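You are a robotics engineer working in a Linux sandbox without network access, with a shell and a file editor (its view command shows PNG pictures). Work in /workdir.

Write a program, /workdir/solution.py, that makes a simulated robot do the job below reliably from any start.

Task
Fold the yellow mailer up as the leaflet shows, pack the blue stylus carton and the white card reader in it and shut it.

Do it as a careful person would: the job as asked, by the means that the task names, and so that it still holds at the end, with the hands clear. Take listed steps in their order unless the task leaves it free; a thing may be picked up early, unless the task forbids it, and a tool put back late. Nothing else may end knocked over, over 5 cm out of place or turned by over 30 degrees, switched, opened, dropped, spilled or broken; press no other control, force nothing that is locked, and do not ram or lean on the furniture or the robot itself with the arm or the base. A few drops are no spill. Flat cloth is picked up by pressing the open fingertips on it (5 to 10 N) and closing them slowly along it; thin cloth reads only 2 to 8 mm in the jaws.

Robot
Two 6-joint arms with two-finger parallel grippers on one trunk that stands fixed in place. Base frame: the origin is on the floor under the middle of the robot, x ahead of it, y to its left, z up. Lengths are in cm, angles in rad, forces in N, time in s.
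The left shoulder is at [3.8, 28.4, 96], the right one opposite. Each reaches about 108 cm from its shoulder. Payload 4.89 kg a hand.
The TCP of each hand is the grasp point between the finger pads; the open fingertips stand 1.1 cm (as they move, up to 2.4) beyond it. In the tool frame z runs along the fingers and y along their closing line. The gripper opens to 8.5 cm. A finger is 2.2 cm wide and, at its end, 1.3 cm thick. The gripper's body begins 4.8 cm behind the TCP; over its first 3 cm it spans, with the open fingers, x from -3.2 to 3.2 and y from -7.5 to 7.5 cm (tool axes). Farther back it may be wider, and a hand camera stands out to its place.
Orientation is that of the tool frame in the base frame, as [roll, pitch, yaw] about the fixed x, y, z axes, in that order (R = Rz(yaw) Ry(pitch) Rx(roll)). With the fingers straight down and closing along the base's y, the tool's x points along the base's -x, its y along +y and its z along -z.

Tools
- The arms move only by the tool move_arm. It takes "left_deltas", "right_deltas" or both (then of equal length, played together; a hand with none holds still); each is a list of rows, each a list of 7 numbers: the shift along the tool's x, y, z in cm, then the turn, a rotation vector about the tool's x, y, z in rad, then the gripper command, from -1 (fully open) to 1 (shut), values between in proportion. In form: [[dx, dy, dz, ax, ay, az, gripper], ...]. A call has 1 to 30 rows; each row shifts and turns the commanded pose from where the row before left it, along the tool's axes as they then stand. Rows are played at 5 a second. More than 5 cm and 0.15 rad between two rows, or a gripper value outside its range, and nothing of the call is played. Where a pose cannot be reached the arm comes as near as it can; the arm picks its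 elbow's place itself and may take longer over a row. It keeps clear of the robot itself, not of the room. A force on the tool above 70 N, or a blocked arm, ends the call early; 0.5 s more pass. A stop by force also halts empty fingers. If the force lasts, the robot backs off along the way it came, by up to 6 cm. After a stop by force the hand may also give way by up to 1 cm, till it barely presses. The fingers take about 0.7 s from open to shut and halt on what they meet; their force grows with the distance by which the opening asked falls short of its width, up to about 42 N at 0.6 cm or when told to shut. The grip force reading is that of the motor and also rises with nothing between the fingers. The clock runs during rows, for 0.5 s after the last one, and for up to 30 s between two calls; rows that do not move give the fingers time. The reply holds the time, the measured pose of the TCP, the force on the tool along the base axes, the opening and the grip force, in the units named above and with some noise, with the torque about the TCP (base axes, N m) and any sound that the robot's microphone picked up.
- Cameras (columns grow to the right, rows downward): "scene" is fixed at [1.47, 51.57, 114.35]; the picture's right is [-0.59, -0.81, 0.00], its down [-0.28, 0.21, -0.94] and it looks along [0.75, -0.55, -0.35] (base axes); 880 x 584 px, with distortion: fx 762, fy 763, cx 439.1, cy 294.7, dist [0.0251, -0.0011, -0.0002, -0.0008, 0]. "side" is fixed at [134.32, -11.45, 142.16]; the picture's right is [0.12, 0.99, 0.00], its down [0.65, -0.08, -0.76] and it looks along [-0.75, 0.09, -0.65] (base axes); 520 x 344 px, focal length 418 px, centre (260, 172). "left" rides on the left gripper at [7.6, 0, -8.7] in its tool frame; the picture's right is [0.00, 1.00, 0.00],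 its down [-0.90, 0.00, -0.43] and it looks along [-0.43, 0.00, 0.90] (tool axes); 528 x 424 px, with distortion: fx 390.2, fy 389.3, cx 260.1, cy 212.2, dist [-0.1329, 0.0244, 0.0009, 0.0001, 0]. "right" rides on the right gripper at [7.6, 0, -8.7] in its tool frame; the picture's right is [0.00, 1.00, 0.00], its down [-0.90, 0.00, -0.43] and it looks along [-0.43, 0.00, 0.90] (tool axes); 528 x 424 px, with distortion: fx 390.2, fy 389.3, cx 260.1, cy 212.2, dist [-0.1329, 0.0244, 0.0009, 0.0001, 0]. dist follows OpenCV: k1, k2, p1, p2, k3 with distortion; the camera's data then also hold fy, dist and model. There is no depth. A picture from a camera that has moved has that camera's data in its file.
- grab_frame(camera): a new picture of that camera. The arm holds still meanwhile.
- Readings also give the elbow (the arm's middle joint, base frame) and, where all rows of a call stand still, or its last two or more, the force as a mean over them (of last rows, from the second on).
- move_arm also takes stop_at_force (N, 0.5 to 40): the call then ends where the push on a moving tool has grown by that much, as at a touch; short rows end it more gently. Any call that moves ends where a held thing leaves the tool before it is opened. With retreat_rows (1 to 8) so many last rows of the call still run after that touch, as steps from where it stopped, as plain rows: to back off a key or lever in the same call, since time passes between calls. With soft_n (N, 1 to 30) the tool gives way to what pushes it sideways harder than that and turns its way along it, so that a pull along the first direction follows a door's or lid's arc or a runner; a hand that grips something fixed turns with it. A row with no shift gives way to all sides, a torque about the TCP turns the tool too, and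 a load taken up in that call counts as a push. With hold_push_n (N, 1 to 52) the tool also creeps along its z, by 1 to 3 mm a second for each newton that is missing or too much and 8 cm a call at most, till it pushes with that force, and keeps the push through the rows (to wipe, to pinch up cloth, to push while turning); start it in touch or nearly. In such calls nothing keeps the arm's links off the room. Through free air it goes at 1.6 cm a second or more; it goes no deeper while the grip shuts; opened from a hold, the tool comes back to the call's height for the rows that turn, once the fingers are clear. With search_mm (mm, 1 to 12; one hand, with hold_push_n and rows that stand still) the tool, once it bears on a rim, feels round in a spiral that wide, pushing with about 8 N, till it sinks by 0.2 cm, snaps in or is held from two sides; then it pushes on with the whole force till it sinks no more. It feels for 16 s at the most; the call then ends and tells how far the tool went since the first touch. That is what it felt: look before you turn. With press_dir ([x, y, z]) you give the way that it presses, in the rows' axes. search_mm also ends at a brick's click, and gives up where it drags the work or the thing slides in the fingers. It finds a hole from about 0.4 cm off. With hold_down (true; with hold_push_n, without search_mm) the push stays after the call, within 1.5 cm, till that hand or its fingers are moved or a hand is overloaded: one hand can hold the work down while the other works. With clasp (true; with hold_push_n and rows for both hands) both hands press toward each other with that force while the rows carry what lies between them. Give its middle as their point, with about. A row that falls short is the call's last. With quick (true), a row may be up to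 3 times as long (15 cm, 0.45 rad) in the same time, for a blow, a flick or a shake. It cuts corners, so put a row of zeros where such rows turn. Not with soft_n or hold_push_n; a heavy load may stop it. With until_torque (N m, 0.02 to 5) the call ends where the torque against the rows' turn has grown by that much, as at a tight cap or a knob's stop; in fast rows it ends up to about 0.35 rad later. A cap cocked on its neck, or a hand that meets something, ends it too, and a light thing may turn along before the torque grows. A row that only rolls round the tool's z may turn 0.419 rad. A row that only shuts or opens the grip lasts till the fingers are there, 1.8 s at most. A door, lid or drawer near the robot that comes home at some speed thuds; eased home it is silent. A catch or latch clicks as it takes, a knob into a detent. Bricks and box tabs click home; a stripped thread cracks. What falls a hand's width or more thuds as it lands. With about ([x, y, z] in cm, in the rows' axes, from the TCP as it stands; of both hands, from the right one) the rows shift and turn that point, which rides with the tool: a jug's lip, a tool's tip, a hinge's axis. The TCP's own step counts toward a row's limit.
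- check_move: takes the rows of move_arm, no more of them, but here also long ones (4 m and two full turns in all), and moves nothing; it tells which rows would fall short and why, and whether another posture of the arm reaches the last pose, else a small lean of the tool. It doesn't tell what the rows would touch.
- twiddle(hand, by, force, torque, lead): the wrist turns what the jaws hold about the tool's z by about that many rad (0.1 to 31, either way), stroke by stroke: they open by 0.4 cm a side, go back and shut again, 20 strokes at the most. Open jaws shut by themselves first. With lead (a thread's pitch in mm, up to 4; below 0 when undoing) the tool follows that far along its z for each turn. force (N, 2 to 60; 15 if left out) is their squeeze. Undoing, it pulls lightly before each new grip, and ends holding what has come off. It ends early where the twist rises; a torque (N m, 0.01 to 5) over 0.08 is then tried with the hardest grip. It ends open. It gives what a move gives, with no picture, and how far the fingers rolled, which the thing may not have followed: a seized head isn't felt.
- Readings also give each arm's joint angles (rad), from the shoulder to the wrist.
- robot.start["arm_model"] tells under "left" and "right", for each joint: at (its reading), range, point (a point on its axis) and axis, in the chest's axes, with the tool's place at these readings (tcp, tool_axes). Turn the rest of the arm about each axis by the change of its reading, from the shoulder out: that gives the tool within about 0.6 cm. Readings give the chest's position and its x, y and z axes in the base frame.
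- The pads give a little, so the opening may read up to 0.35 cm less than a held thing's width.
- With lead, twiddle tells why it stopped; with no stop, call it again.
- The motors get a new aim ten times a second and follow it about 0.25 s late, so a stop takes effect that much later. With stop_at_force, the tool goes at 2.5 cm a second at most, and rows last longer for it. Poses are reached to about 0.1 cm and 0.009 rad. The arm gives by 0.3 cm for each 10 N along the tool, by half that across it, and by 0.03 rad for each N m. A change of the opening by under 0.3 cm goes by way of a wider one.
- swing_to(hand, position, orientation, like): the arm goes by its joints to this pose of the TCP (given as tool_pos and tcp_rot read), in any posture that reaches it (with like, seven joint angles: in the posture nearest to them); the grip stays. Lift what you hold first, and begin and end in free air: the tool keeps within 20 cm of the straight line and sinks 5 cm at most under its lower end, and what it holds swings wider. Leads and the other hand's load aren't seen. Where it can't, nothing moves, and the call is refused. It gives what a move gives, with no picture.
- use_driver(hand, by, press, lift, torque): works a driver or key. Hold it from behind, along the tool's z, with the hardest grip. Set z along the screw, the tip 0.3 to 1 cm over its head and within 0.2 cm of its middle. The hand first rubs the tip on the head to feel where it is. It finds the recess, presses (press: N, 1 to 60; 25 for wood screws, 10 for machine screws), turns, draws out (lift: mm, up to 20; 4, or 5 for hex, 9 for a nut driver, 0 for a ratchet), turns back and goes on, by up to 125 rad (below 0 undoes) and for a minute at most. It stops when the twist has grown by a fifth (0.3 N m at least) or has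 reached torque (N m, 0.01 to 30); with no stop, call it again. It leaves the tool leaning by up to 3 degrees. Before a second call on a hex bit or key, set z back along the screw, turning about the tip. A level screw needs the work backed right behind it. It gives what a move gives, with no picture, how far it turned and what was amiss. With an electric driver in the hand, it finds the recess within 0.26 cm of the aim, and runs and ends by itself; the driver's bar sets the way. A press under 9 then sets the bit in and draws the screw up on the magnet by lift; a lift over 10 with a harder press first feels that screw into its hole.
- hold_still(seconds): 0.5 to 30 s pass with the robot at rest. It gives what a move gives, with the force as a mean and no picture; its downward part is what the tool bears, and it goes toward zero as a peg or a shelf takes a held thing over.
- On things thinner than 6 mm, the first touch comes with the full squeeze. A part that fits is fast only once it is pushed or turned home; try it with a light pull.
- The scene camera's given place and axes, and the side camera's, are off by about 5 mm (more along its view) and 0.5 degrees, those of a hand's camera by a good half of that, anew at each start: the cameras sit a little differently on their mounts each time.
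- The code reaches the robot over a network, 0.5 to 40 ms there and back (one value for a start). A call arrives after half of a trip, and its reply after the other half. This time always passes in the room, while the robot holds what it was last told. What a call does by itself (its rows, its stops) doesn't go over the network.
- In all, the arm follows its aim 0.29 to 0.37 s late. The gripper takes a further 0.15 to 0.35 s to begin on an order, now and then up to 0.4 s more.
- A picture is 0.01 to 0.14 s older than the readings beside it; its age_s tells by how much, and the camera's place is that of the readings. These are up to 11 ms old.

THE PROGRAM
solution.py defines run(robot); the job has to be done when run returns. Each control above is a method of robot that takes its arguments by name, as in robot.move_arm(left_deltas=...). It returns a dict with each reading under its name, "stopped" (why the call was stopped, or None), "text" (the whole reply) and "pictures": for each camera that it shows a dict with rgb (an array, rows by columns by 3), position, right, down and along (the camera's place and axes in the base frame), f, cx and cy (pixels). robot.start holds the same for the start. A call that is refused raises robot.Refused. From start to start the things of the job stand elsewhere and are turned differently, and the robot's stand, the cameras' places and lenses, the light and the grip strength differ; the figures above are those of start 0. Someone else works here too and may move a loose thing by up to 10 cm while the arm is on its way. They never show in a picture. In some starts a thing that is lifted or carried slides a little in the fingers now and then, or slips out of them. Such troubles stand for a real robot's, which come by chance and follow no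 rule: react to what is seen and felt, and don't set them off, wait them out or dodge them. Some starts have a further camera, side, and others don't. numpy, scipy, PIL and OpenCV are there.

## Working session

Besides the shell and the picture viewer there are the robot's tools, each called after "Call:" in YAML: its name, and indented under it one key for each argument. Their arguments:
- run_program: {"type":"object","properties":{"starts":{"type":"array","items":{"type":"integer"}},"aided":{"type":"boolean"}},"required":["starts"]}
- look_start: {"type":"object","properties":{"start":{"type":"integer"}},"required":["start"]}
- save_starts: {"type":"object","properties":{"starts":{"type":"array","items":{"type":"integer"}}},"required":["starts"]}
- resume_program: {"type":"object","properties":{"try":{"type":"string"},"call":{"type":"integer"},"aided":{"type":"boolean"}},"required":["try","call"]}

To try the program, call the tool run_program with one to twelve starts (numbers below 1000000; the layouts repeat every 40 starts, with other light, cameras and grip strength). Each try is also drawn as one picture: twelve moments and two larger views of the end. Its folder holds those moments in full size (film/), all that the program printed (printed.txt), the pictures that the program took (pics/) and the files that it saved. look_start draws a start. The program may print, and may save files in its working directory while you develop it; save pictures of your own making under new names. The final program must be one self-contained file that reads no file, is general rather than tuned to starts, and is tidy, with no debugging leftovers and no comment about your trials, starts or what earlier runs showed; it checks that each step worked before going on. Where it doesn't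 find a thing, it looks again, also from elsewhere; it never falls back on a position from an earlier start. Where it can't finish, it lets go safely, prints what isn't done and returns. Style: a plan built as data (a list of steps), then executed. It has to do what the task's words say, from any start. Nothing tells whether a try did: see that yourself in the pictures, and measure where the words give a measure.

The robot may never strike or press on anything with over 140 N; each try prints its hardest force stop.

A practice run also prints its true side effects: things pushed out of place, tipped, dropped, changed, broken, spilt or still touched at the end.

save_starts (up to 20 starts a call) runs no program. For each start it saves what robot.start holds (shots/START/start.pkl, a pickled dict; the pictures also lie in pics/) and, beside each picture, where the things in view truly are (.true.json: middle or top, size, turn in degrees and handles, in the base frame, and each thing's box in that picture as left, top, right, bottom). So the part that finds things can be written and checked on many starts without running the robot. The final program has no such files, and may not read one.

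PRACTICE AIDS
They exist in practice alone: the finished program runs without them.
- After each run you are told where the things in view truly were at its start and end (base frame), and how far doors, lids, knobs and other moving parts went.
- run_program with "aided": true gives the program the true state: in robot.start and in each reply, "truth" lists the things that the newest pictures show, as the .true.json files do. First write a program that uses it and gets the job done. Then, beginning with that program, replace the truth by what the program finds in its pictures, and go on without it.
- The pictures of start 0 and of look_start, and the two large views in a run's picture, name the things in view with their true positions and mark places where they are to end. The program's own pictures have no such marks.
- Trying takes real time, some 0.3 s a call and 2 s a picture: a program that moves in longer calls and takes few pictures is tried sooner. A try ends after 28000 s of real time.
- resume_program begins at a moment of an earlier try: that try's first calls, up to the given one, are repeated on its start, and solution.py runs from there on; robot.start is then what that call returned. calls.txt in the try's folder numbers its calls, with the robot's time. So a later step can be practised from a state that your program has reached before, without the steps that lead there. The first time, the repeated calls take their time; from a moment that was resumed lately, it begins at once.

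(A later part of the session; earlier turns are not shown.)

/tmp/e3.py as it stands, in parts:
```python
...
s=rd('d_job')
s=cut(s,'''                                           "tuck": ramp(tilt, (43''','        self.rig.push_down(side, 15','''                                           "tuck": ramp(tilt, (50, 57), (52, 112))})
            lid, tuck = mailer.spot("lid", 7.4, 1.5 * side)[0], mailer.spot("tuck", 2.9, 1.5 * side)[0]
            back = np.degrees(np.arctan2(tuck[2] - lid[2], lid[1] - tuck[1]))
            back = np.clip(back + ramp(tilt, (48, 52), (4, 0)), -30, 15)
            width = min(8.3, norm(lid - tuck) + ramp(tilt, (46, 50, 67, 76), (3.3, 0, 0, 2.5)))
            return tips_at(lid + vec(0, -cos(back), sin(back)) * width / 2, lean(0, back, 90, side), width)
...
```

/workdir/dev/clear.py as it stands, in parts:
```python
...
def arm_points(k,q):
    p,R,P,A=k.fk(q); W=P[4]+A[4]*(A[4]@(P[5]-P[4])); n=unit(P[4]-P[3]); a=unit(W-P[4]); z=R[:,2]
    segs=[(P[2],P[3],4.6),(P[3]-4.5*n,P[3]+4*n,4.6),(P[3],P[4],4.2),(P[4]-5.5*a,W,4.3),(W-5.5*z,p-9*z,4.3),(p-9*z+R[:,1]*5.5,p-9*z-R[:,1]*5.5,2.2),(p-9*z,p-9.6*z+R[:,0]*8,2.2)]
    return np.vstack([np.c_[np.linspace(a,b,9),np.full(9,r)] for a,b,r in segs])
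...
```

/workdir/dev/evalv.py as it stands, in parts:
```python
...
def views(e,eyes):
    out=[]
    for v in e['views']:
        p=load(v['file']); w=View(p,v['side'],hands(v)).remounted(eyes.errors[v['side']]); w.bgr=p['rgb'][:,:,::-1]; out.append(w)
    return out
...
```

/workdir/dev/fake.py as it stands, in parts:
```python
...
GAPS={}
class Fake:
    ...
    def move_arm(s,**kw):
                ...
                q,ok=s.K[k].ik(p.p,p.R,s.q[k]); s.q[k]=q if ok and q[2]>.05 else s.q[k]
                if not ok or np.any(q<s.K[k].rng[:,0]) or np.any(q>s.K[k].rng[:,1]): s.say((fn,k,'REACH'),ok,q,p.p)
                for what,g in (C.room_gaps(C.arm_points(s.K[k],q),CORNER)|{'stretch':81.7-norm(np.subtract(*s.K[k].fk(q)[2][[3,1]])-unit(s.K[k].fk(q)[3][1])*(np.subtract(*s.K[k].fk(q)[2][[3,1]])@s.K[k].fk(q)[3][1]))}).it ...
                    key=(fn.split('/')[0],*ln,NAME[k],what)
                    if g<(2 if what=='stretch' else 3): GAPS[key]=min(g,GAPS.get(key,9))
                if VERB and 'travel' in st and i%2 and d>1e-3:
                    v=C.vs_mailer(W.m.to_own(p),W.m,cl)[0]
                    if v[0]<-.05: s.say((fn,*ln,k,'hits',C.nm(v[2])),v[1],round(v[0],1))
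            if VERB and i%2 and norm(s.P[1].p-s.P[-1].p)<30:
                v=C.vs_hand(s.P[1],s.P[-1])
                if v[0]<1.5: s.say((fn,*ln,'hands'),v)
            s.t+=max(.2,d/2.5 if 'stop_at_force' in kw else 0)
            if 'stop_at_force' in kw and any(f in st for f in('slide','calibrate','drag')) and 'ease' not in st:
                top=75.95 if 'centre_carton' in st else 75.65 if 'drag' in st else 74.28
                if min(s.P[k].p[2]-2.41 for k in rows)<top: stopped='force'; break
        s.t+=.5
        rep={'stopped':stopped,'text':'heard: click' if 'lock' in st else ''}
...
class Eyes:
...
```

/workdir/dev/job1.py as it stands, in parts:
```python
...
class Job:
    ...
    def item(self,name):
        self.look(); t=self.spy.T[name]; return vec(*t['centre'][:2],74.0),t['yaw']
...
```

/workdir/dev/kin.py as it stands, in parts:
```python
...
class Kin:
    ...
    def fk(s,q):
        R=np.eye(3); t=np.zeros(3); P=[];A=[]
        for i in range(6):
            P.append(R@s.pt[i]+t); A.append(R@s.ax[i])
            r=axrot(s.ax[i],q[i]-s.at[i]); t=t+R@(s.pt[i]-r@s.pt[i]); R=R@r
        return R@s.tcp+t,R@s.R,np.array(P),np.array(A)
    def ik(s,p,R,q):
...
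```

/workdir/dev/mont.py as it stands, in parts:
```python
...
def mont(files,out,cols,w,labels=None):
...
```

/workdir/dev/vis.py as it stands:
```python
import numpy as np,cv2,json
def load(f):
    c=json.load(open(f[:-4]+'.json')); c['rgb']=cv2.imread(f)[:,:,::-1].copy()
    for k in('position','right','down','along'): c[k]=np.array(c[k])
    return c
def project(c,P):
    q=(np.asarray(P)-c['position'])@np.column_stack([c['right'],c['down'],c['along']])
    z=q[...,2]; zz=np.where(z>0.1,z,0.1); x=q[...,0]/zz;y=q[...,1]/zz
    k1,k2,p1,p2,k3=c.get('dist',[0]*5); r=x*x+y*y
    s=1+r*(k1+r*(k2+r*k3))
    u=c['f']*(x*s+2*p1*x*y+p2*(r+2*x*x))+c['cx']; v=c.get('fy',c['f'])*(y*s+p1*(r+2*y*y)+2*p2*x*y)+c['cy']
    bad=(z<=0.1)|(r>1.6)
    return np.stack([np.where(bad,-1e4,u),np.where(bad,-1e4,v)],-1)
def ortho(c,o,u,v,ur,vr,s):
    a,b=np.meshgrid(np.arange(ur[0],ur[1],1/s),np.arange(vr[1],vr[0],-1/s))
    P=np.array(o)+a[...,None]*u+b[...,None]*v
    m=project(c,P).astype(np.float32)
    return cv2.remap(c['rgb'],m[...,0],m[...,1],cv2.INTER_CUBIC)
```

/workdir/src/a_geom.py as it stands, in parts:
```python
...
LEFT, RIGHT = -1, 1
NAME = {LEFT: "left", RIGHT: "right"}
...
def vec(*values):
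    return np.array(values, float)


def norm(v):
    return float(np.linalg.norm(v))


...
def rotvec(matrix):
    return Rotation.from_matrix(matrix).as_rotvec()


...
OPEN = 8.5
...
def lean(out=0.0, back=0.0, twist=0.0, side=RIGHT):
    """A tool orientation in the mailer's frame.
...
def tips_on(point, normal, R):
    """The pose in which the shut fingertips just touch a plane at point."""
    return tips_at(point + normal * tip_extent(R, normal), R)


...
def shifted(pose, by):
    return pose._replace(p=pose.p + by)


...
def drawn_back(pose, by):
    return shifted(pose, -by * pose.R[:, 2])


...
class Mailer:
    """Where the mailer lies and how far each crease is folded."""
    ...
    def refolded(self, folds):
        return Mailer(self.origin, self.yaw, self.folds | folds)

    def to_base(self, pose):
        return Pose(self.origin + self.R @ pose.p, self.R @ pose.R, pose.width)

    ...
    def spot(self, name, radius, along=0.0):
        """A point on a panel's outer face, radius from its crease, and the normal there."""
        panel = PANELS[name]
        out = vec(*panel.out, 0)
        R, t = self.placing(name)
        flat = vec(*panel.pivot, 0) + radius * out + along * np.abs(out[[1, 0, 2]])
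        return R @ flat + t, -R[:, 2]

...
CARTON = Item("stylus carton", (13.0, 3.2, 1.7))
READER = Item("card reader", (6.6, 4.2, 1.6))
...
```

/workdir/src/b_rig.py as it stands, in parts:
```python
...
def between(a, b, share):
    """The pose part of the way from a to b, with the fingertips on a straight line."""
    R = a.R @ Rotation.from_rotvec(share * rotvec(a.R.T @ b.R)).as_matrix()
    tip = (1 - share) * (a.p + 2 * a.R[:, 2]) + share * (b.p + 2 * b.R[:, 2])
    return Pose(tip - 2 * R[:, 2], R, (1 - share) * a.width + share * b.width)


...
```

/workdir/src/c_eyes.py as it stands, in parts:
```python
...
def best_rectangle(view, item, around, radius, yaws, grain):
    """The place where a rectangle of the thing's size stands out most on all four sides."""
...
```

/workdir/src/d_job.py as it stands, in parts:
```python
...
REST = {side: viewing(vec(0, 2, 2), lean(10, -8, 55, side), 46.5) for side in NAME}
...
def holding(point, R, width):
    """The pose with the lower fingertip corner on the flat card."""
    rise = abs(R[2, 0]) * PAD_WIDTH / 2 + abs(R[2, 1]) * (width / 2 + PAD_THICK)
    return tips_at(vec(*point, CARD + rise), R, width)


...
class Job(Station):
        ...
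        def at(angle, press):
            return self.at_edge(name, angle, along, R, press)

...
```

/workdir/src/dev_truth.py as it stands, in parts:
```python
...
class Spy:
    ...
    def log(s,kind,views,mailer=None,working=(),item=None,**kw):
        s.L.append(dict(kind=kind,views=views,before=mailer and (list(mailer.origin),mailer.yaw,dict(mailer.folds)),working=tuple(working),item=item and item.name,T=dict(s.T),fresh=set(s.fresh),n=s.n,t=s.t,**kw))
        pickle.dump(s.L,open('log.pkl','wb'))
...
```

```bash
cd /workdir && head -30 runs/043_start53/printed.txt | cut -c1-220; sed -n 1,30p runs/043_start53/calls.txt | cut -c1-200; sed -n 72,86p runs/043_start53/calls.txt | cut -c1-200; cat dev/clear.py
```

```text
mode ['plain']
    stylus [ 99.9 -10.3  75.7] -48.0
   not seen stylus carton 5 28
    card r [ 95.6 -19.9  75.6] 92.0
   not seen stylus carton 7 28
   ! 8 right hand OOR: row 5 (row 5: joint 3 at its end (1 is at the shoulder); short by 3.9 cm and 0.0 rad)
   ! 9 right hand OOR: row 1 (row 1: joint 3 at its end (1 is at the shoulder); short by 4.0 cm and 0.0 rad)
find the blank and the things: a hand cannot get to its goal
#12 t19   @ 74.3 14.1 74.1 -110.0 0
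corner [42.75 19.64]
#27 t51   @ 62.9 21.4 74.2 -110.0 0
#34 t65   @ 62.3 19.7 74.2 -94.0 0
#69 t128  front=32 @ 62.8 19.6 74.1 -93.0 0
   ! 79 right hand OOR: row 3 (row 3: the arm would meet the other arm; short by 2.8 cm and 0.14 rad)
   ! 80 right hand OOR: row 1 (row 1: the arm would meet the other arm; short by 2.9 cm and 0.14 rad)
raise the front wall: a hand cannot get to its goal
   ! 81 right hand OOR: row 5 (row 5: the arm would meet the other arm; short by 1.3 cm and 0.0 rad)
#86 t166  front=86 feL=-29 feR=-29
#91 t177  front=81
   eye#91 1 a0.88 d(-0.08,-0.10,-0.03,-0.2) front87/81
#97 t197  tuck=34
#113 t236  back=60 tuck=15
#130 t285  back=84 beL=-10 beR=-10 @ 62.4 19.8 74.2 -93.0 0
#150 t340  front=77 back=74 feR=84 beR=80
#170 t396  front=74 back=69 feL=82 beL=81
#182 t429  front=86 back=85
#188 t446  innerL=30
#195 t475   l F[-3. -1.  4.] front=84 back=82 feL=90 beL=90 outerL=90 topL=57 innerL=121 @ 63.0 19.7 74.1 -94.0 0
#196 t477   l F[-5. -4. 18.] topL=73 innerL=107
   ! 197 heard: click
1 2.1 s move_arm
2 2.1 s grab_frame
3 2.2 s grab_frame
4 6.5 s move_arm
5 6.5 s grab_frame
6 12.1 s move_arm
7 12.1 s grab_frame
8 15.4 s move_arm
9 16.2 s move_arm
10 19.2 s move_arm
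11 19.2 s grab_frame
12 19.2 s grab_frame
13 22.2 s move_arm
14 22.2 s grab_frame
15 22.3 s grab_frame
16 26.6 s move_arm
17 26.6 s grab_frame
18 32.6 s move_arm
19 32.6 s grab_frame
20 32.6 s grab_frame
21 37.9 s move_arm
22 39.9 s move_arm
23 46.0 s move_arm
24 47.6 s move_arm
25 50.7 s move_arm
26 50.7 s grab_frame
27 50.7 s grab_frame
28 54.4 s move_arm
29 56.4 s move_arm
30 60.1 s move_arm
72 136.2 s move_arm
73 139.4 s move_arm
74 142.1 s move_arm
75 145.1 s move_arm
76 147.8 s move_arm
77 150.4 s move_arm
78 153.4 s move_arm
79 155.3 s move_arm
80 156.7 s move_arm
81 158.4 s move_arm
82 161.0 s move_arm
83 163.8 s move_arm
84 166.3 s move_arm
85 166.3 s grab_frame
86 166.4 s grab_frame
import sys,pickle; sys.path.insert(0,'/workdir/src')
from a_geom import *
import numpy as np
np.set_printoptions(precision=2,suppress=True,linewidth=150)
def boxes(w):
    t=tip_reach(w); B={}
    def add(n,x,y,z,R=None,c=None): B[n]=(np.array([np.mean(x),np.mean(y),np.mean(z)]) if c is None else c,np.abs([x[1]-x[0],y[1]-y[0],z[1]-z[0]])/2,np.eye(3) if R is None else R)
    for s,n in((1,'+'),(-1,'-')):
        add('pad'+n,(-1.1,1.1),(s*w/2,s*(w/2+.75)),(t-3.75,t))
        add('pad_b'+n,(-1.1,1.1),(s*(w/2+.7),s*(w/2+1.3)),(t-3.9,t-.7))
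        add('knuckle'+n,(-1.35,1.35),(s*w/2,s*(w/2+3.0)),(t-5.5,t-4.1))
        a=np.array([0,s*(w/2+.9),t-4.4]); b=np.array([0,s*1.3,-8.1]); d=unit(a-b)
        add('link'+n,(-1.95,1.95),(-.65,.65),(0,norm(a-b)+1.2),np.column_stack([X,np.cross(d,X),d]),(a+b)/2)
        add('outer'+n,(-1.7,1.7),(s*5.9,s*7.4),(-9.2,-3.5))
    add('palm0',(-1.5,1.5),(-2.6,2.6),(-6.5,-4.8)); add('palm',(-2,2),(-6,6),(-9.3,-6.5))
    for k in range(2):
        add(f'body{k}',(-3.3,3.3),(-3.3,3.3),(-20,-8.8),turn(Z,45*k))
        add(f'wrist{k}',(-4.2,4.2),(-4.2,4.2),(-30,-18.5),turn(Z,45*k))
    add('cam',(-1.4,1.4),(-1.4,1.4),(-1.4,1.4),turn(Y,-25),np.array([7.9,0,-9.6])); add('stick',(3,7),(-.7,.7),(-12,-10))
    add('box',(-5.6,-3),(-1.6,1.6),(-11.7,-7.6))
    return B
_g=np.linspace(-1,1,7); _S=np.array([(a,b,c) for a in _g for b in _g for c in _g if max(abs(a),abs(b),abs(c))==1])
def wb(pose): return {n:(pose.p+pose.R@c,h,pose.R@R) for n,(c,h,R) in boxes(pose.width).items()}
def pts(b): return b[0]+(_S*b[1])@b[2].T
def sdf(b,P):
    q=np.abs((P-b[0])@b[2])-b[1]; return np.linalg.norm(np.maximum(q,0),axis=1)+np.minimum(q.max(1),0)
_PP={}
for n,p in PANELS.items():
    o=np.array(p.outline,np.float32); g=np.array([(a,b) for a in np.arange(o[:,0].min(),o[:,0].max()+.01,.4) for b in np.arange(o[:,1].min(),o[:,1].max()+.01,.4) if cv2.pointPolygonTest(o,(float(a),float(b)),False)>=0])
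    e=np.vstack([np.linspace(a,b,int(norm(a-b)/.25)+2) for a,b in zip(o,np.roll(o,-1,0))]); g=np.vstack([g,e]); _PP[n]=np.c_[g,np.full(len(g),CARD/2)]
def cloud(m):
    C={}
    for n in PANELS: R,t=m.placing(n); C[n]=_PP[n]@R.T+t
    return C
def vs_mailer(pose,m,C=None):
    C=C or cloud(m); out=[]; names=list(C); P=np.vstack([C[n] for n in names]); idx=np.cumsum([0]+[len(C[n]) for n in names])[:-1]
    for k,b in wb(pose).items():
        d=np.minimum.reduceat(sdf(b,P),idx)-CARD/2
        out+=[(x,k,n) for x,n in zip(d,names)]
        out.append((b[0][2]-np.abs(b[2][2])@b[1],k,'table'))
    return sorted(out,key=lambda x:x[0])
def vs_hand(a,b):
    A,B=wb(a),wb(b); kb=list(B); P=np.vstack([pts(B[k]) for k in kb]); best=(99,)
    for k,x in A.items():
        d=sdf(x,P); i=d.argmin()
        if d[i]<best[0]: best=(d[i],k,kb[i//len(_S)])
    return best
def nm(n): return n if isinstance(n,str) else n[0]+'LR'[n[1]>0]
def report(tag,pose,m,other=None,skip=(),n=3):
    v=[x for x in vs_mailer(pose,m) if not(x[1].startswith('pad') and (x[2] in skip))]; seen=set(); o=[]
    for d,k,p in v:
        if p not in seen: seen.add(p); o.append(f'{k}/{nm(p)} {d:.1f}')
    s=' ; '.join(o[:n])
    if other is not None: d,a,b=vs_hand(pose,other); s+=f' || {a}/{b} {d:.1f}'
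    print(tag,s)
exec(open('/workdir/dev/kin.py').read().replace('Rot.','Rotation.'))
_am=pickle.load(open('/workdir/shots/0/start.pkl','rb'))['arm_model']; KIN={s:Kin(_am[NAME[s]]) for s in NAME}
def reach(side,pose,origin=(60,12,74)):
    P=Mailer(origin,-90).to_base(pose); k=KIN[side]; q=k.at.copy(); p0,R0=k.fk(q)[:2]; w=rotvec(P.R@R0.T)
    for f in(.25,.5,.75,1): q,ok=k.ik(p0+(P.p-p0)*f,Rotation.from_rotvec(w*f).as_matrix()@R0,q)
    return ok and bool(np.all((q>k.rng[:,0])&(q<k.rng[:,1]))),q
def draw(m,poses,out,views=((25,-110),(25,-20),(89,-90)),S=14,size=(520,520),ctr=(0,3,8)):
    F=[]
    for n,p in PANELS.items():
        R,t=m.placing(n); F.append((np.c_[np.array(p.outline),np.full(len(p.outline),CARD/2)]@R.T+t,(40,190,240)))
    for i,pose in enumerate(poses):
        for c,h,R in wb(pose).values():
            for ax in range(3):
                for s in(-1,1):
                    q=np.zeros((4,3)); q[:,ax]=s; q[:,(ax+1)%3]=(-1,1,1,-1); q[:,(ax+2)%3]=(-1,-1,1,1); F.append((c+(q*h)@R.T,((200,130,110),(120,120,210))[i%2]))
    ims=[]
    for el,az in views:
        d=vec(cos(el)*cos(az),cos(el)*sin(az),sin(el)); r=unit(np.cross(Z,d)); up=np.cross(d,r)
        im=np.full((*size,3),255,np.uint8); zb=np.full(size,-1e9); yy,xx=np.mgrid[:size[0],:size[1]]
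        for P,col in F:
            P=P-ctr; q=np.c_[size[1]/2+S*P@r,size[0]/2-S*P@up]; nrm=sum(np.cross(a,b) for a,b in zip(P,np.roll(P,-1,0))); nrm=unit(nrm)
            if abs(nrm@d)<1e-2: continue
            k=np.zeros(size,np.uint8); cv2.fillPoly(k,[q.round().astype(np.int32)],1); cv2.polylines(k,[q.round().astype(np.int32)],True,2)
            i=np.nonzero(k); z=np.clip((nrm@P[0]-(i[1]-size[1]/2)/S*(nrm@r)+(i[0]-size[0]/2)/S*(nrm@up))/(nrm@d),(P@d).min(),(P@d).max()); ok=z>zb[i]
            i=(i[0][ok],i[1][ok]); zb[i]=z[ok]; im[i]=np.array(col)*(0.55+0.45*abs(nrm@unit(vec(.3,-.5,.8))))*np.where(k[i]==2,.4,1)[:,None]
        ims.append(im)
    im=np.hstack(ims)
    if out: cv2.imwrite(out,im)
    return im

def arm_points(k,q):
    p,R,P,A=k.fk(q); W=P[4]+A[4]*(A[4]@(P[5]-P[4])); n=unit(P[4]-P[3]); a=unit(W-P[4]); z=R[:,2]
    segs=[(P[2],P[3],4.6),(P[3]-4.5*n,P[3]+4*n,4.6),(P[3],P[4],4.2),(P[4]-5.5*a,W,4.3),(W-5.5*z,p-9*z,4.3),(p-9*z+R[:,1]*5.5,p-9*z-R[:,1]*5.5,2.2),(p-9*z,p-9.6*z+R[:,0]*8,2.2)]
    return np.vstack([np.c_[np.linspace(a,b,9),np.full(9,r)] for a,b,r in segs])
def room_gaps(Q,corner):
    P=Q[:,:3]-(*corner,0); r=Q[:,3]; s=.7071; out={}
    def box(*d): d=np.array(d); return float((np.linalg.norm(np.maximum(d,0),axis=0)+np.minimum(d.max(0),0)-r).min())
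    a,b=(P[:,0]+P[:,1])*s,(P[:,1]-P[:,0])*s
    out['tray']=box(38.2*s-a,37*s-b,P[:,2]-89); out['sideb']=box(35*s-a,28*s-b,P[:,2]-82.5)
    out['chest']=box(b+88*s,a+10*s,P[:,2]-83); out['books']=box(b+108*s,a+20*s,P[:,2]-106)
    k=slice(0,45); PP,rr=P,r; 
    d=np.array([-a,b,P[:,2]-74])[:,k]; out['table']=float((np.linalg.norm(np.maximum(d,0),axis=0)+np.minimum(d.max(0),0)-r[k]).min())
    g=[]
    for c,yaw in(((58.5,13.5),-54),((57,16),-37),((58,21),-45)):
        L=(P-(*c,74))@turn(Z,yaw); g.append(box(np.abs(L[:,0])-21,L[:,2]-26.5,(L[:,2]*19.3-(L[:,1]+9.65)*26.5)/32.8))
    out['leaflet']=min(g)
    return out
```

View /workdir/runs/043_start53/film.png

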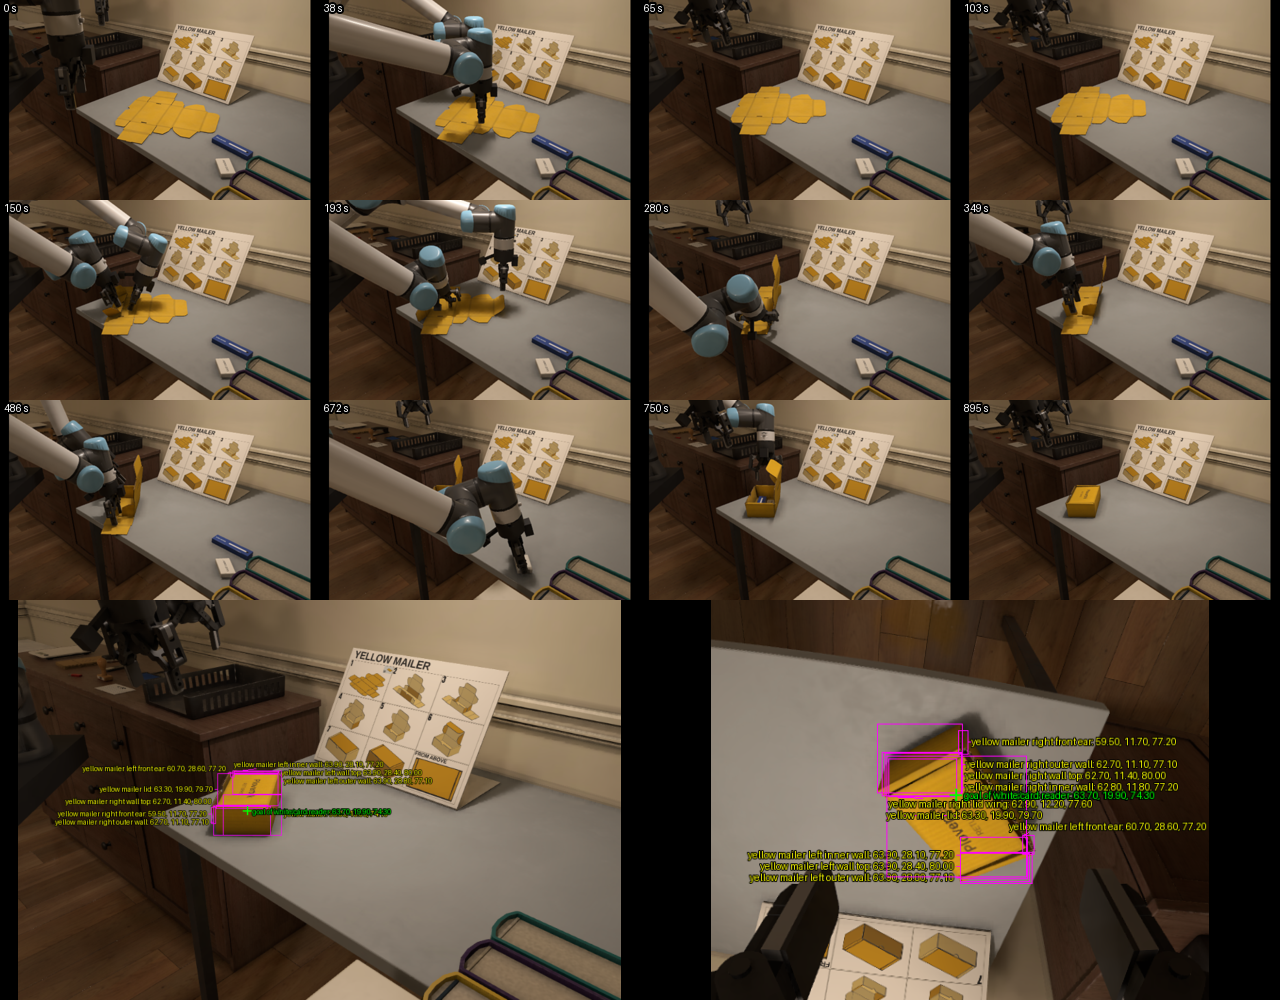

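```bash
cd /workdir && export OMP_NUM_THREADS=1 && ls runs/043_start53/pics | head -12; cat dev/data.py dev/evali.py dev/mont.py
```

```text
000_left.json
000_left.png
000_right.json
000_right.png
000_scene.json
000_scene.png
000_side.json
000_side.png
002_left.json
002_left.png
003_right.json
003_right.png
import sys,pickle,glob,os,json; sys.path[:0]=['/workdir/src','/workdir/dev']
from a_geom import *
from vis import load
from mont import mont
np.set_printoptions(precision=2,suppress=True,linewidth=190)
TN={'front wall':'front','back wall':'back','lid':'lid','tuck flap':'tuck'}
for _s in NAME:
    for _a,_b in(('front ear',)*2,('back ear',)*2,('outer wall','outer'),('wall top','top'),('inner wall','inner'),('lid wing','wing')): TN[NAME[_s]+' '+_a]=(_b,_s)
def nm(n): return n if isinstance(n,str) else ''.join(w[0] if ' ' in n[0] else w for w in n[0].split())+'LR'[n[1]>0]
def true_mailer(T,old=None):
    t=T['yellow mailer']
    return Mailer([*t['centre'][:2],74.0],t['yaw'],(old.folds if old else {})|{v:T[k]['now'] for k,v in TN.items() if k in T})
def log(run):
    L=pickle.load(open(f'/workdir/runs/{run}/log.pkl','rb'))
    fs=sorted(f for f in glob.glob(f'/workdir/runs/{run}/pics/*.png') if f.endswith(('left.png','right.png')) and '/000_' not in f)
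    vs=sorted({v['n']:v for e in L for v in e['views']}.items())
    by={n:f for (n,v),f in zip(vs,fs)}
    for e in L:
        for v in e['views']:
            v['file']=by[v['n']]; assert v['file'].endswith(NAME[v['side']]+'.png')
    return L
def pic(run,v): return v['file']
def hands(v): return {s:Pose(np.array(h[:3]),np.array(h[3:12]).reshape(3,3),h[12]) for s,h in zip(NAME,v['hands'])}
from evalv import *
from lay import truth
IT={'stylus carton':(CARTON,'blue stylus carton'),'card reader':(READER,'white card reader')}
def two(v,item,around,radius):
    s0,p=best_rectangle(v,item,around,radius,range(0,180,6),0.2+radius/400)
    return s0,*best_rectangle(v,item,p.middle,0.8,p.yaw+np.arange(-5,6),0.06)
for run in sys.argv[1].split(','):
    L=log(run); eyes=Eyes(None)
    for i,e in enumerate(L):
        if e['kind']=='calibrate': eyes.calibrate(views(e,eyes),true_mailer(e['T']))
        if e['kind'] in('find','survey'):
          for v in views(e,eyes)[-1:]:
            out=[]
            for item,key in IT.values():
                t=e['T'][key]; c=vec(*t['centre'][:2],t['foot_top_z'][1]); t0=time.time()
                s0,s,p=two(v,item,c+(3,-2,0),12 if e['kind']=='find' else 30); d=turn(Z,t['yaw']).T@(p.middle-c)
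                out.append(f"{'*' if e['item']==item.name else ' '}{s0:.2f} {s:.2f} {d[:2]} {wrap(p.yaw-t['yaw'],180):.0f} px{v.project(c).astype(int)} {time.time()-t0:.1f}s")
            print(i,*(o.ljust(58) for o in out))
import sys,cv2,numpy as np
def mont(files,out,cols,w,labels=None):
    ims=[]
    for i,f in enumerate(files):
        im=cv2.imread(f) if isinstance(f,str) else f
        h=int(im.shape[0]*w/im.shape[1])
        im=cv2.resize(im,(w,h),interpolation=cv2.INTER_AREA)
        cv2.putText(im,labels[i] if labels else str(i),(4,16),0,0.55,(0,255,0),2)
        ims.append(im)
    H=max(i.shape[0] for i in ims)
    ims=[np.pad(i,((0,H-i.shape[0]),(0,0),(0,0))) for i in ims]
    while len(ims)%cols: ims.append(ims[0]*0)
    cv2.imwrite(out,np.vstack([np.hstack(ims[i:i+cols]) for i in range(0,len(ims),cols)]))
if __name__=='__main__':
    fs=sys.argv[4:]
    mont(fs,sys.argv[1],int(sys.argv[2]),int(sys.argv[3]),[f.split('/')[-1][:-4] for f in fs])
```

```bash
cd /workdir && export OMP_NUM_THREADS=1 && cat dev/evalv.py | head -30; cd dev && python3 - <<'E'
from evalv import *
L=log('043_start53'); eyes=Eyes(None); ims=[]
for e in L[:16]:
    if e['kind']=='find':
        v=views(e,eyes)[-1]; item=CARTON if e['item']==CARTON.name else READER
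        t=e['T']['blue stylus carton' if item==CARTON else 'white card reader']; c=vec(*t['centre'][:2],t['foot_top_z'][1])
        s0,p=best_rectangle(v,item,e['around'],e['radius'],range(0,180,6),0.2+e['radius']/400)
        s1,p=best_rectangle(v,item,p.middle,0.8,p.yaw+np.arange(-5,6),0.06)
        print(e['n'],item.name,e['around'],e['radius'],s0,s1,p.middle-c,v.project(c))
        if item==CARTON: ims.append(e['views'][-1]['file'])
mont(ims[:3],'/workdir/pics/m.png',3,528)
E
```

```text
import sys,time; sys.path.insert(0,'/workdir/dev')
from data import *
exec(open('/workdir/src/c_eyes.py').read())
EXP={'front':85,'back':84,'lid':0,'tuck':15}
def expect(working,m,t,last,n):
    w=set(working); 
    if not w: return {}
    if n==1:
        ch=[k for k in CREASES if abs(t.folds[k]-last.folds[k])>3]
        if 'back' in ch: return {'back':58,'tuck':15,'front':m.folds['front']} if 'lid' in w else {'back':86,'front':86}
        return {k:28 for k in ch}
    ex={n:m.folds[n] for n in w}
    if ('front ear',LEFT) in w and ('front ear',RIGHT) in w: ex|={'front':86,('front ear',LEFT):-30,('front ear',RIGHT):-30}
    elif 'back' in w and 'lid' in w: ex|={'back':84,'tuck':15,'front':m.folds['front'],('back ear',LEFT):-10,('back ear',RIGHT):-10}
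    else:
        for n in w:
            if n in('front','back'): continue
            ex[n]={'tuck':88 if 'lid' in w else 68,'lid':90}.get(n,{'outer':90,'top':85,'inner':95,'wing':90}.get(n[0],80))
            if n[0]=='outer': ex|={('front ear',n[1]):90,('back ear',n[1]):90}
        if 'lid' in w: ex|={'back':90,'front':85}
    return ex
def draw(v,m,S=1.6,crop=330):
    im=v.bgr; mid=v.project(m.origin+m.R@vec(0,3,4)).astype(int); x0,y0=np.clip(mid-crop//2,0,(528-crop,424-crop))
    im=cv2.resize(np.clip(im[y0:y0+crop,x0:x0+crop]*(1.4-.5*(v.free[y0:y0+crop,x0:x0+crop,None]<.5)),0,255).astype(np.uint8),None,fx=S,fy=S,interpolation=cv2.INTER_CUBIC)
    e=Edges(Shape(m),v)
    for q,s in zip((e.pixels-(x0,y0)+.5)*S-.5,e.support()): cv2.circle(im,tuple(np.round(q).astype(int)),1,(255,255,0) if s>.5 else (0,0,255),-1)
    return im
def views(e,eyes):
    out=[]
    for v in e['views']:
5 stylus carton [92.72  0.65 75.97] 28 0.25672618 0.21619304 [0.33 0.36 0.27] [185.06 257.93]
5 card reader [92.72  0.65 75.87] 28 0.41540918 0.43400234 [0.03 0.51 0.27] [116.89 233.2 ]
7 stylus carton [78.72  7.65 75.97] 28 0.11538637 0.076648645 [-4.74  5.06  0.27] [153.6  324.76]
17 stylus carton [92.75  0.64 75.93] 28 0.2588027 0.22431453 [0.33 0.31 0.23] [189.88 260.99]
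```

View /workdir/pics/m.png

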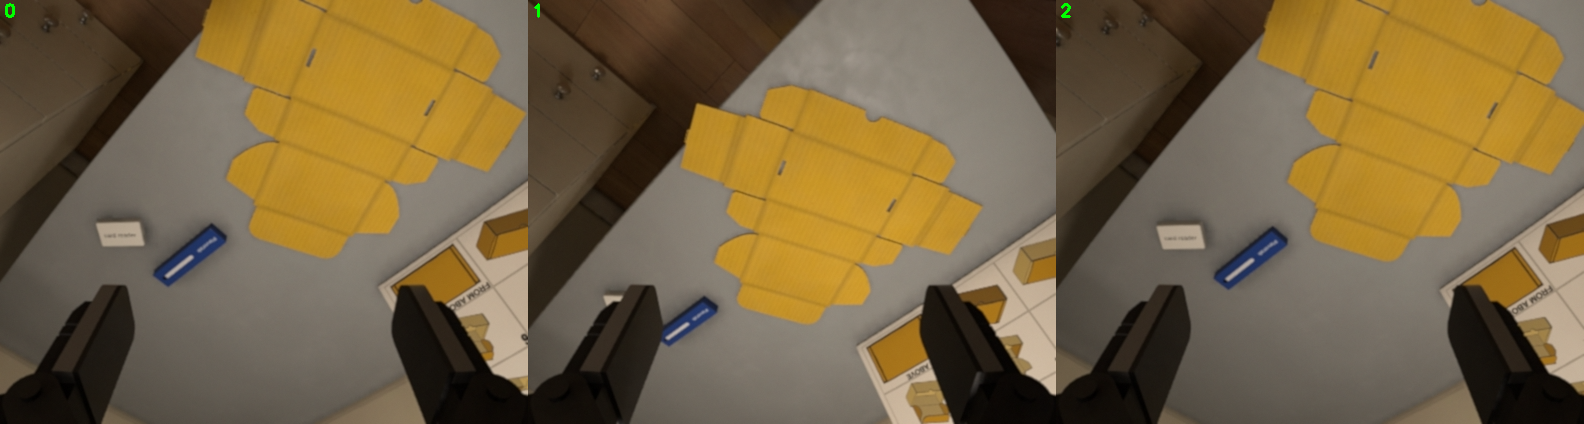

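```bash
cd /workdir && export OMP_NUM_THREADS=1 && cat dev/kin.py && cat >> dev/clear.py <<'E'

def arm_all(k,q):
    p,R,P,A=k.fk(q); n=A[1]*np.sign(A[1]@(P[4]-P[3]))
    Q=arm_points(k,q); names=np.repeat(['fore','w1a','w1b','w2','w3','knuck','cam'],9)
    up=np.c_[np.linspace(P[1],P[2],9),np.full(9,5.5)]
    return np.vstack([Q,up]),np.r_[names,['upper']*9]
def arm_gap(K,q):
    (A,na),(B,nb)=(arm_all(K[s],q[s]) for s in NAME)
    d=np.linalg.norm(A[:,None,:3]-B[None,:,:3],axis=2)-A[:,3:]-B[:,3]
    d[np.ix_(np.isin(na,('knuck','cam')),np.isin(nb,('knuck','cam')))]=99
    i,j=np.unravel_index(d.argmin(),d.shape); return d[i,j],na[i]+'/'+nb[j]
E
python3 - <<'E'
f=open('/workdir/dev/fake.py').read()
f=f.replace("            if VERB and i%2 and norm(s.P[1]","""            g,w=C.arm_gap(s.K,s.q); key=(fn,*ln,'ARMS',w)
            if g<5: GAPS[key]=min(g,GAPS.get(key,9))
            if VERB and i%2 and norm(s.P[1]""")
open('/workdir/dev/fake.py','w').write(f)
E
(python3 dev/fake.py 8 46.2 15.8 > /tmp/a.txt 2>&1 &  python3 dev/fake.py 13 42.75 19.6 > /tmp/b.txt 2>&1; wait); grep GAPS /tmp/a.txt; echo; grep GAPS /tmp/b.txt
```

```text
def axrot(a,t):
    x,y,z=a; c=np.cos(t); s=np.sin(t); k=1-c
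    return np.array([[c+x*x*k,x*y*k-z*s,x*z*k+y*s],[y*x*k+z*s,c+y*y*k,y*z*k-x*s],[z*x*k-y*s,z*y*k+x*s,c+z*z*k]])
class Kin:
    def __init__(s,model,chest=(0,0,96)):
        J=[0,1,3,4,5,6]; s.J=J
        s.at=np.array(model['at'])[J]; s.rng=np.array(model['range'])[J]
        s.pt=np.array(model['point'])[J]+chest; s.ax=np.array([unit(model['axis'][j]) for j in J])
        s.tcp=np.array(model['tcp'])+chest; s.R=Rot.from_matrix(np.array(model['tool_axes']).T).as_matrix()
    def fk(s,q):
        R=np.eye(3); t=np.zeros(3); P=[];A=[]
        for i in range(6):
            P.append(R@s.pt[i]+t); A.append(R@s.ax[i])
            r=axrot(s.ax[i],q[i]-s.at[i]); t=t+R@(s.pt[i]-r@s.pt[i]); R=R@r
        return R@s.tcp+t,R@s.R,np.array(P),np.array(A)
    def ik(s,p,R,q):
        q=np.array(q,float)
        for it in range(40):
            p0,R0,P,A=s.fk(q)
            e=np.r_[(p-p0)/30,Rot.from_matrix(R@R0.T).as_rotvec()]
            if np.linalg.norm(e)<1e-4: return q,True
            Jm=np.vstack([np.cross(A,p0-P).T/30,A.T])
            dq=Jm.T@np.linalg.solve(Jm@Jm.T+1e-4*np.eye(6),e)
            q+=dq*min(1,0.4/np.abs(dq).max())
        return q,False
GAPS pry/stroke 279 ARMS w2/w3 4.1; pry/stroke 281 ARMS w2/w3 1.2; pry/stroke 281 ARMS w2/w2 1.9; glance/rest 68 ARMS w2/w3 2.0; overfold/stroke 290 ARMS cam/w3 3.6; overfold/stroke 291 ARMS cam/w3 1.3; overfold/stroke 292 ARMS cam/w3 1.3; pry 277 left stretch 1.3; raise_back 358 left stretch 1.9; overfold 290 left stretch 1.9; turn_ear 385 ARMS w3/knuck 4.4; turn_ear/stroke 387 ARMS w3/knuck 4.4; turn_ear 385 ARMS knuck/w3 4.4; turn_ear/stroke 387 ARMS knuck/w3 4.4; set_upright 409 left stretch 1.6; set_upright 411 left stretch 1.6

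GAPS calibrate 242 right stretch 1.5; pry 277 ARMS w2/w3 4.9; pry 278 ARMS w2/w3 4.9; pry/stroke 279 ARMS w2/w3 3.4; pry/stroke 281 ARMS w2/w3 0.4; pry/stroke 281 ARMS w2/w2 0.8; glance/rest 68 ARMS w2/w3 1.2; overfold/stroke 290 ARMS cam/w3 3.6; overfold/stroke 291 ARMS cam/w3 1.3; overfold/stroke 292 ARMS cam/w3 1.3; turn_ear 385 ARMS w3/knuck 4.4; turn_ear/stroke 387 ARMS w3/knuck 4.4; turn_ear 385 ARMS knuck/w3 4.4; turn_ear/stroke 387 ARMS knuck/w3 4.4; drag 567 right books 2.0; drag 568 right books 2.0; drag 571 right books 2.0
```

```bash
cd /workdir && export OMP_NUM_THREADS=1 && cat > dev/arms.py <<'E'
import sys,pickle; sys.path[:0]=['/workdir/src','/workdir/dev']
import clear as C
for f in('a_geom.py','b_rig.py','d_job.py'): exec(compile(open('/workdir/src/'+f).read(),f,'exec'))
def qs(m,side,pose):
    P=m.to_base(pose); k=C.KIN[side]; q=k.at.copy(); p0,R0=k.fk(q)[:2]; w=rotvec(P.R@R0.T)
    for f in(.25,.5,.75,1): q,ok=k.ik(p0+(P.p-p0)*f,Rotation.from_rotvec(w*f).as_matrix()@R0,q)
    return q
if __name__=='__main__':
  for m in (Mailer((62.8,19.6,74),-93),Mailer((65.4,14.9,74),-88),Mailer((59,15,74),-90),Mailer((56,11,74),-90)):
    L=holding((-1,2.8),lean(0,25),OPEN); R=tips_on(*m.refolded({'front':76}).spot('front',4.3,3.2),lean(0,-30))
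    up=shifted(R,Z*(14-R.p[2])); out=[]
    for P in [R,shifted(R,4*Z),up]+[between(up,REST[RIGHT],s) for s in(.1,.3,.6,1)]+[drawn_back(up,1.5),drawn_back(up,9)]:
        q={LEFT:qs(m,LEFT,L),RIGHT:qs(m,RIGHT,P)}; g,w=C.arm_gap(C.KIN,q); out.append(f'{g:.1f} {w}')
    print(out)
  print(C.KIN[LEFT].fk(qs(m,LEFT,L))[2],C.KIN[RIGHT].fk(qs(m,RIGHT,up))[2],R.p)
E
python3 dev/arms.py; grep -l "meet the other" runs/*/printed.txt; grep -h "meet the other" runs/04[0-2]*/printed.txt runs/03[6-9]*/printed.txt | head; ls runs/043_start53/film
```

```text
['7.3 cam/w3', '7.9 cam/w3', '7.4 w2/w3', '7.0 w2/w3', '7.2 w2/w3', '9.7 w2/w3', '15.4 w2/w3', '7.4 w2/w3', '8.8 upper/w3']
['7.3 cam/w3', '7.9 cam/w3', '8.2 w2/w3', '8.0 w2/w3', '8.5 w2/w3', '11.3 w2/w3', '17.0 w2/w3', '8.2 w2/w3', '10.0 w2/w3']
['7.3 cam/w3', '7.9 cam/w3', '8.1 w2/w3', '7.8 w2/w3', '8.4 w2/w3', '11.1 w2/w3', '16.8 w2/w3', '8.1 w2/w3', '9.9 w2/w3']
['7.3 cam/w3', '7.9 cam/w3', '8.5 w2/w3', '8.4 w2/w3', '9.1 w2/w3', '11.9 w2/w3', '17.6 w2/w3', '8.5 w2/w3', '10.4 w2/w3']
[[  6.    42.    96.  ]
 [  2.6   28.63  96.  ]
 [ 34.39  34.05 126.63]
 [ 63.81  26.56 101.83]
 [ 60.67  14.25 101.83]
 [ 65.28  12.    88.65]] [[  6.   -42.    96.  ]
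 [ -3.94 -32.43  96.  ]
 [ 19.26 -27.22 133.58]
 [ 38.05  -7.69 105.25]
 [ 28.9    1.11 105.25]
 [ 40.34   7.81 100.31]] [ 3.2  -8.56  6.12]
runs/029_start5/printed.txt
runs/041_start43/printed.txt
runs/041_start44/printed.txt
runs/043_start53/printed.txt
   ! 347 left hand OOR: row 10 (row 10: the arm would meet the other arm; short by 1.2 cm and 0.105 rad)
   ! 347 right hand OOR: row 10 (row 10: the arm would meet the other arm; short by 0.9 cm and 0.07 rad)
   ! 348 left hand OOR: row 1 (row 1: the arm would meet the other arm; short by 1.3 cm and 0.07 rad)
   ! 348 right hand OOR: row 1 (row 1: the arm would meet the other arm; short by 1.3 cm and 0.07 rad)
   ! 354 left hand OOR: row 10 (row 10: the arm would meet the other arm; short by 1.1 cm and 0.087 rad)
   ! 354 right hand OOR: row 10 (row 10: the arm would meet the other arm; short by 0.9 cm and 0.07 rad)
   ! 355 left hand OOR: row 1 (row 1: the arm would meet the other arm; short by 1.3 cm and 0.07 rad)
   ! 355 right hand OOR: row 1 (row 1: the arm would meet the other arm; short by 1.3 cm and 0.07 rad)
   ! 361 left hand OOR: row 10 (row 10: the arm would meet the other arm; short by 1.2 cm and 0.087 rad)
   ! 361 right hand OOR: row 10 (row 10: the arm would meet the other arm; short by 0.9 cm and 0.07 rad)
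00_0s.png
01_38s.png
02_65s.png
03_103s.png
04_150s.png
05_193s.png
06_280s.png
07_349s.png
08_486s.png
09_672s.png
10_750s.png
11_895s.png
```

View /workdir/runs/043_start53/film/04_150s.png

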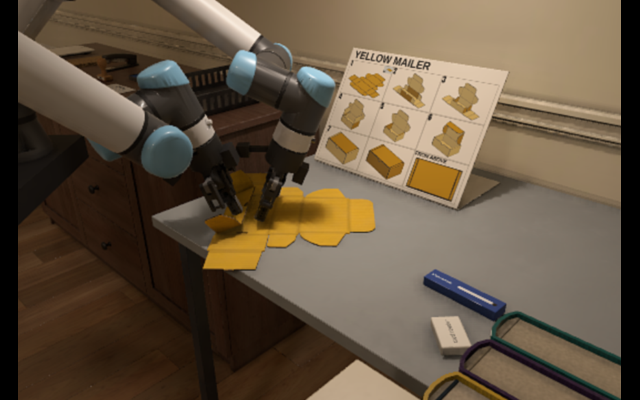

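```bash
cd /workdir && which black ruff yapf autopep8 flake8 pyflakes pylint; python3 -c "import black" ; python3 -c "import pyflakes"; for f in src/[abcd]_*.py; do echo $f $(awk 'length>100' $f | wc -l); done; cp -r src dev/src_043
```

```text
src/a_geom.py 0
src/b_rig.py 0
src/c_eyes.py 19
src/d_job.py 47which: no black in (/usr/local/sbin:/usr/local/bin:/usr/sbin:/usr/bin:/sbin:/bin)
which: no ruff in (/usr/local/sbin:/usr/local/bin:/usr/sbin:/usr/bin:/sbin:/bin)
which: no yapf in (/usr/local/sbin:/usr/local/bin:/usr/sbin:/usr/bin:/sbin:/bin)
which: no autopep8 in (/usr/local/sbin:/usr/local/bin:/usr/sbin:/usr/bin:/sbin:/bin)
which: no flake8 in (/usr/local/sbin:/usr/local/bin:/usr/sbin:/usr/bin:/sbin:/bin)
which: no pyflakes in (/usr/local/sbin:/usr/local/bin:/usr/sbin:/usr/bin:/sbin:/bin)
which: no pylint in (/usr/local/sbin:/usr/local/bin:/usr/sbin:/usr/bin:/sbin:/bin)
Traceback (most recent call last):
  File "<string>", line 1, in <module>
    import black
ModuleNotFoundError: No module named 'black'
Traceback (most recent call last):
  File "<string>", line 1, in <module>
    import pyflakes
ModuleNotFoundError: No module named 'pyflakes'
```

```bash
cd /workdir && for r in runs/03[6-9]* runs/04*; do echo "== $r: $(grep -E '^ +(stylus|card r)' $r/printed.txt | grep -v own | sed -E 's/ +/ /g; s/ 75\.[0-9]\]/]/' | tr '\n' ';' | cut -c1-260) $(tail -2 $r/printed.txt | grep -v '^#' | cut -c1-70)"; done
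```

```text
== runs/036_start7:  
== runs/037_start7:  
== runs/038_start41:  stylus [99.2 -5.4] -174.0; card r [79.5 -9.1] 65.0; stylus [ 90. -18.6] -175.0; card r [ 81.2 -11.] 65.0; The mailer is folded, packed and shut.
== runs/038_start42:  stylus [ 86.1 -22.6] -111.0; card r [ 95.3 -12.1] 172.0; card r [ 87.2 -12.3] 172.0;    eye#393 2 a0.97 d(-0.23,0.14,-0.01,-0.1) tuck109/88
The mailer is folded, packed and shut.
== runs/038_start43:  stylus [94.3 2.3] -19.0; card r [89.8 -6.5] 111.0; stylus [ 88.8 -16.5] -12.0; card r [85.7 -8.6] 111.0;    eye#366 2 a0.96 d(-0.05,0.16,-0.01,0.0) lid90/81
The mailer is folded, packed and shut.
== runs/039_start43:      raise Failed("the mailer is not to be seen")
<run_path>.Failed: the mailer is not to be seen
== runs/040_start43:  stylus [94.3 2.3] -19.0; card r [89.8 -6.5] 111.0; Stopped: still not right after 4 tries. Not done: roll the left wall o
== runs/040_start44:  stylus [101.6 -16.5] -175.0; card r [ 91.7 -24.2] 4.0; stylus [109.6 -13.4] -176.0; Stopped: still not right after 4 tries. Not done: pack the stylus cart
== runs/041_start43:  stylus [94.3 2.3] -19.0; card r [89.8 -6.5] 111.0; stylus [ 89.1 -17.] -21.0; card r [86.1 -8.5] 111.0; Stopped: still not right after 4 tries. Not done: tuck the lid in; pre
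== runs/041_start44:  stylus [101.6 -16.5] -175.0; card r [ 91.7 -24.2] 4.0; stylus [ 88.5 -14.5] -175.0; Stopped: still not right after 4 tries. Not done: tuck the lid in; pre
== runs/041_start45:  stylus [102.6 -7.3] -114.0; card r [87.1 9.8] -92.0; card r [ 86.8 -12.1] -92.0; Stopped: still not right after 4 tries. Not done: pack the stylus cart
== runs/042_start44:  stylus [101.6 -16.5] -175.0; card r [ 91.7 -24.2] 4.0; stylus [ 88.4 -16.5] -175.0; Stopped: still not right after 4 tries. Not done: pack the stylus cart
== runs/042_start45:  stylus [102.6 -7.3] -114.0; card r [87.1 9.8] -92.0; card r [ 87.1 -10.4] -92.0; Stopped: still not right after 4 tries. Not done: roll the left wall o
== runs/042_start46:  stylus [ 88.8 -19.3] -16.0; card r [98.9 0.] -175.0; card r [ 86.7 -10.] -175.0; The mailer is folded, packed and shut.
== runs/043_start48:  stylus [97.3 2.4] -29.0; card r [ 90. -18.2] -163.0; stylus [87.9 -7.] -21.0; stylus [95.2 -7.5] -21.0; stylus [87.9 -7.4] -21.0; The mailer is folded, packed and shut.
== runs/043_start53:  stylus [ 99.9 -10.3] -48.0; card r [ 95.6 -19.9] 92.0; stylus [86.3 -6.2] -48.0; card r [ 89.6 -18.2] 92.0; The mailer is folded, packed and shut.
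```

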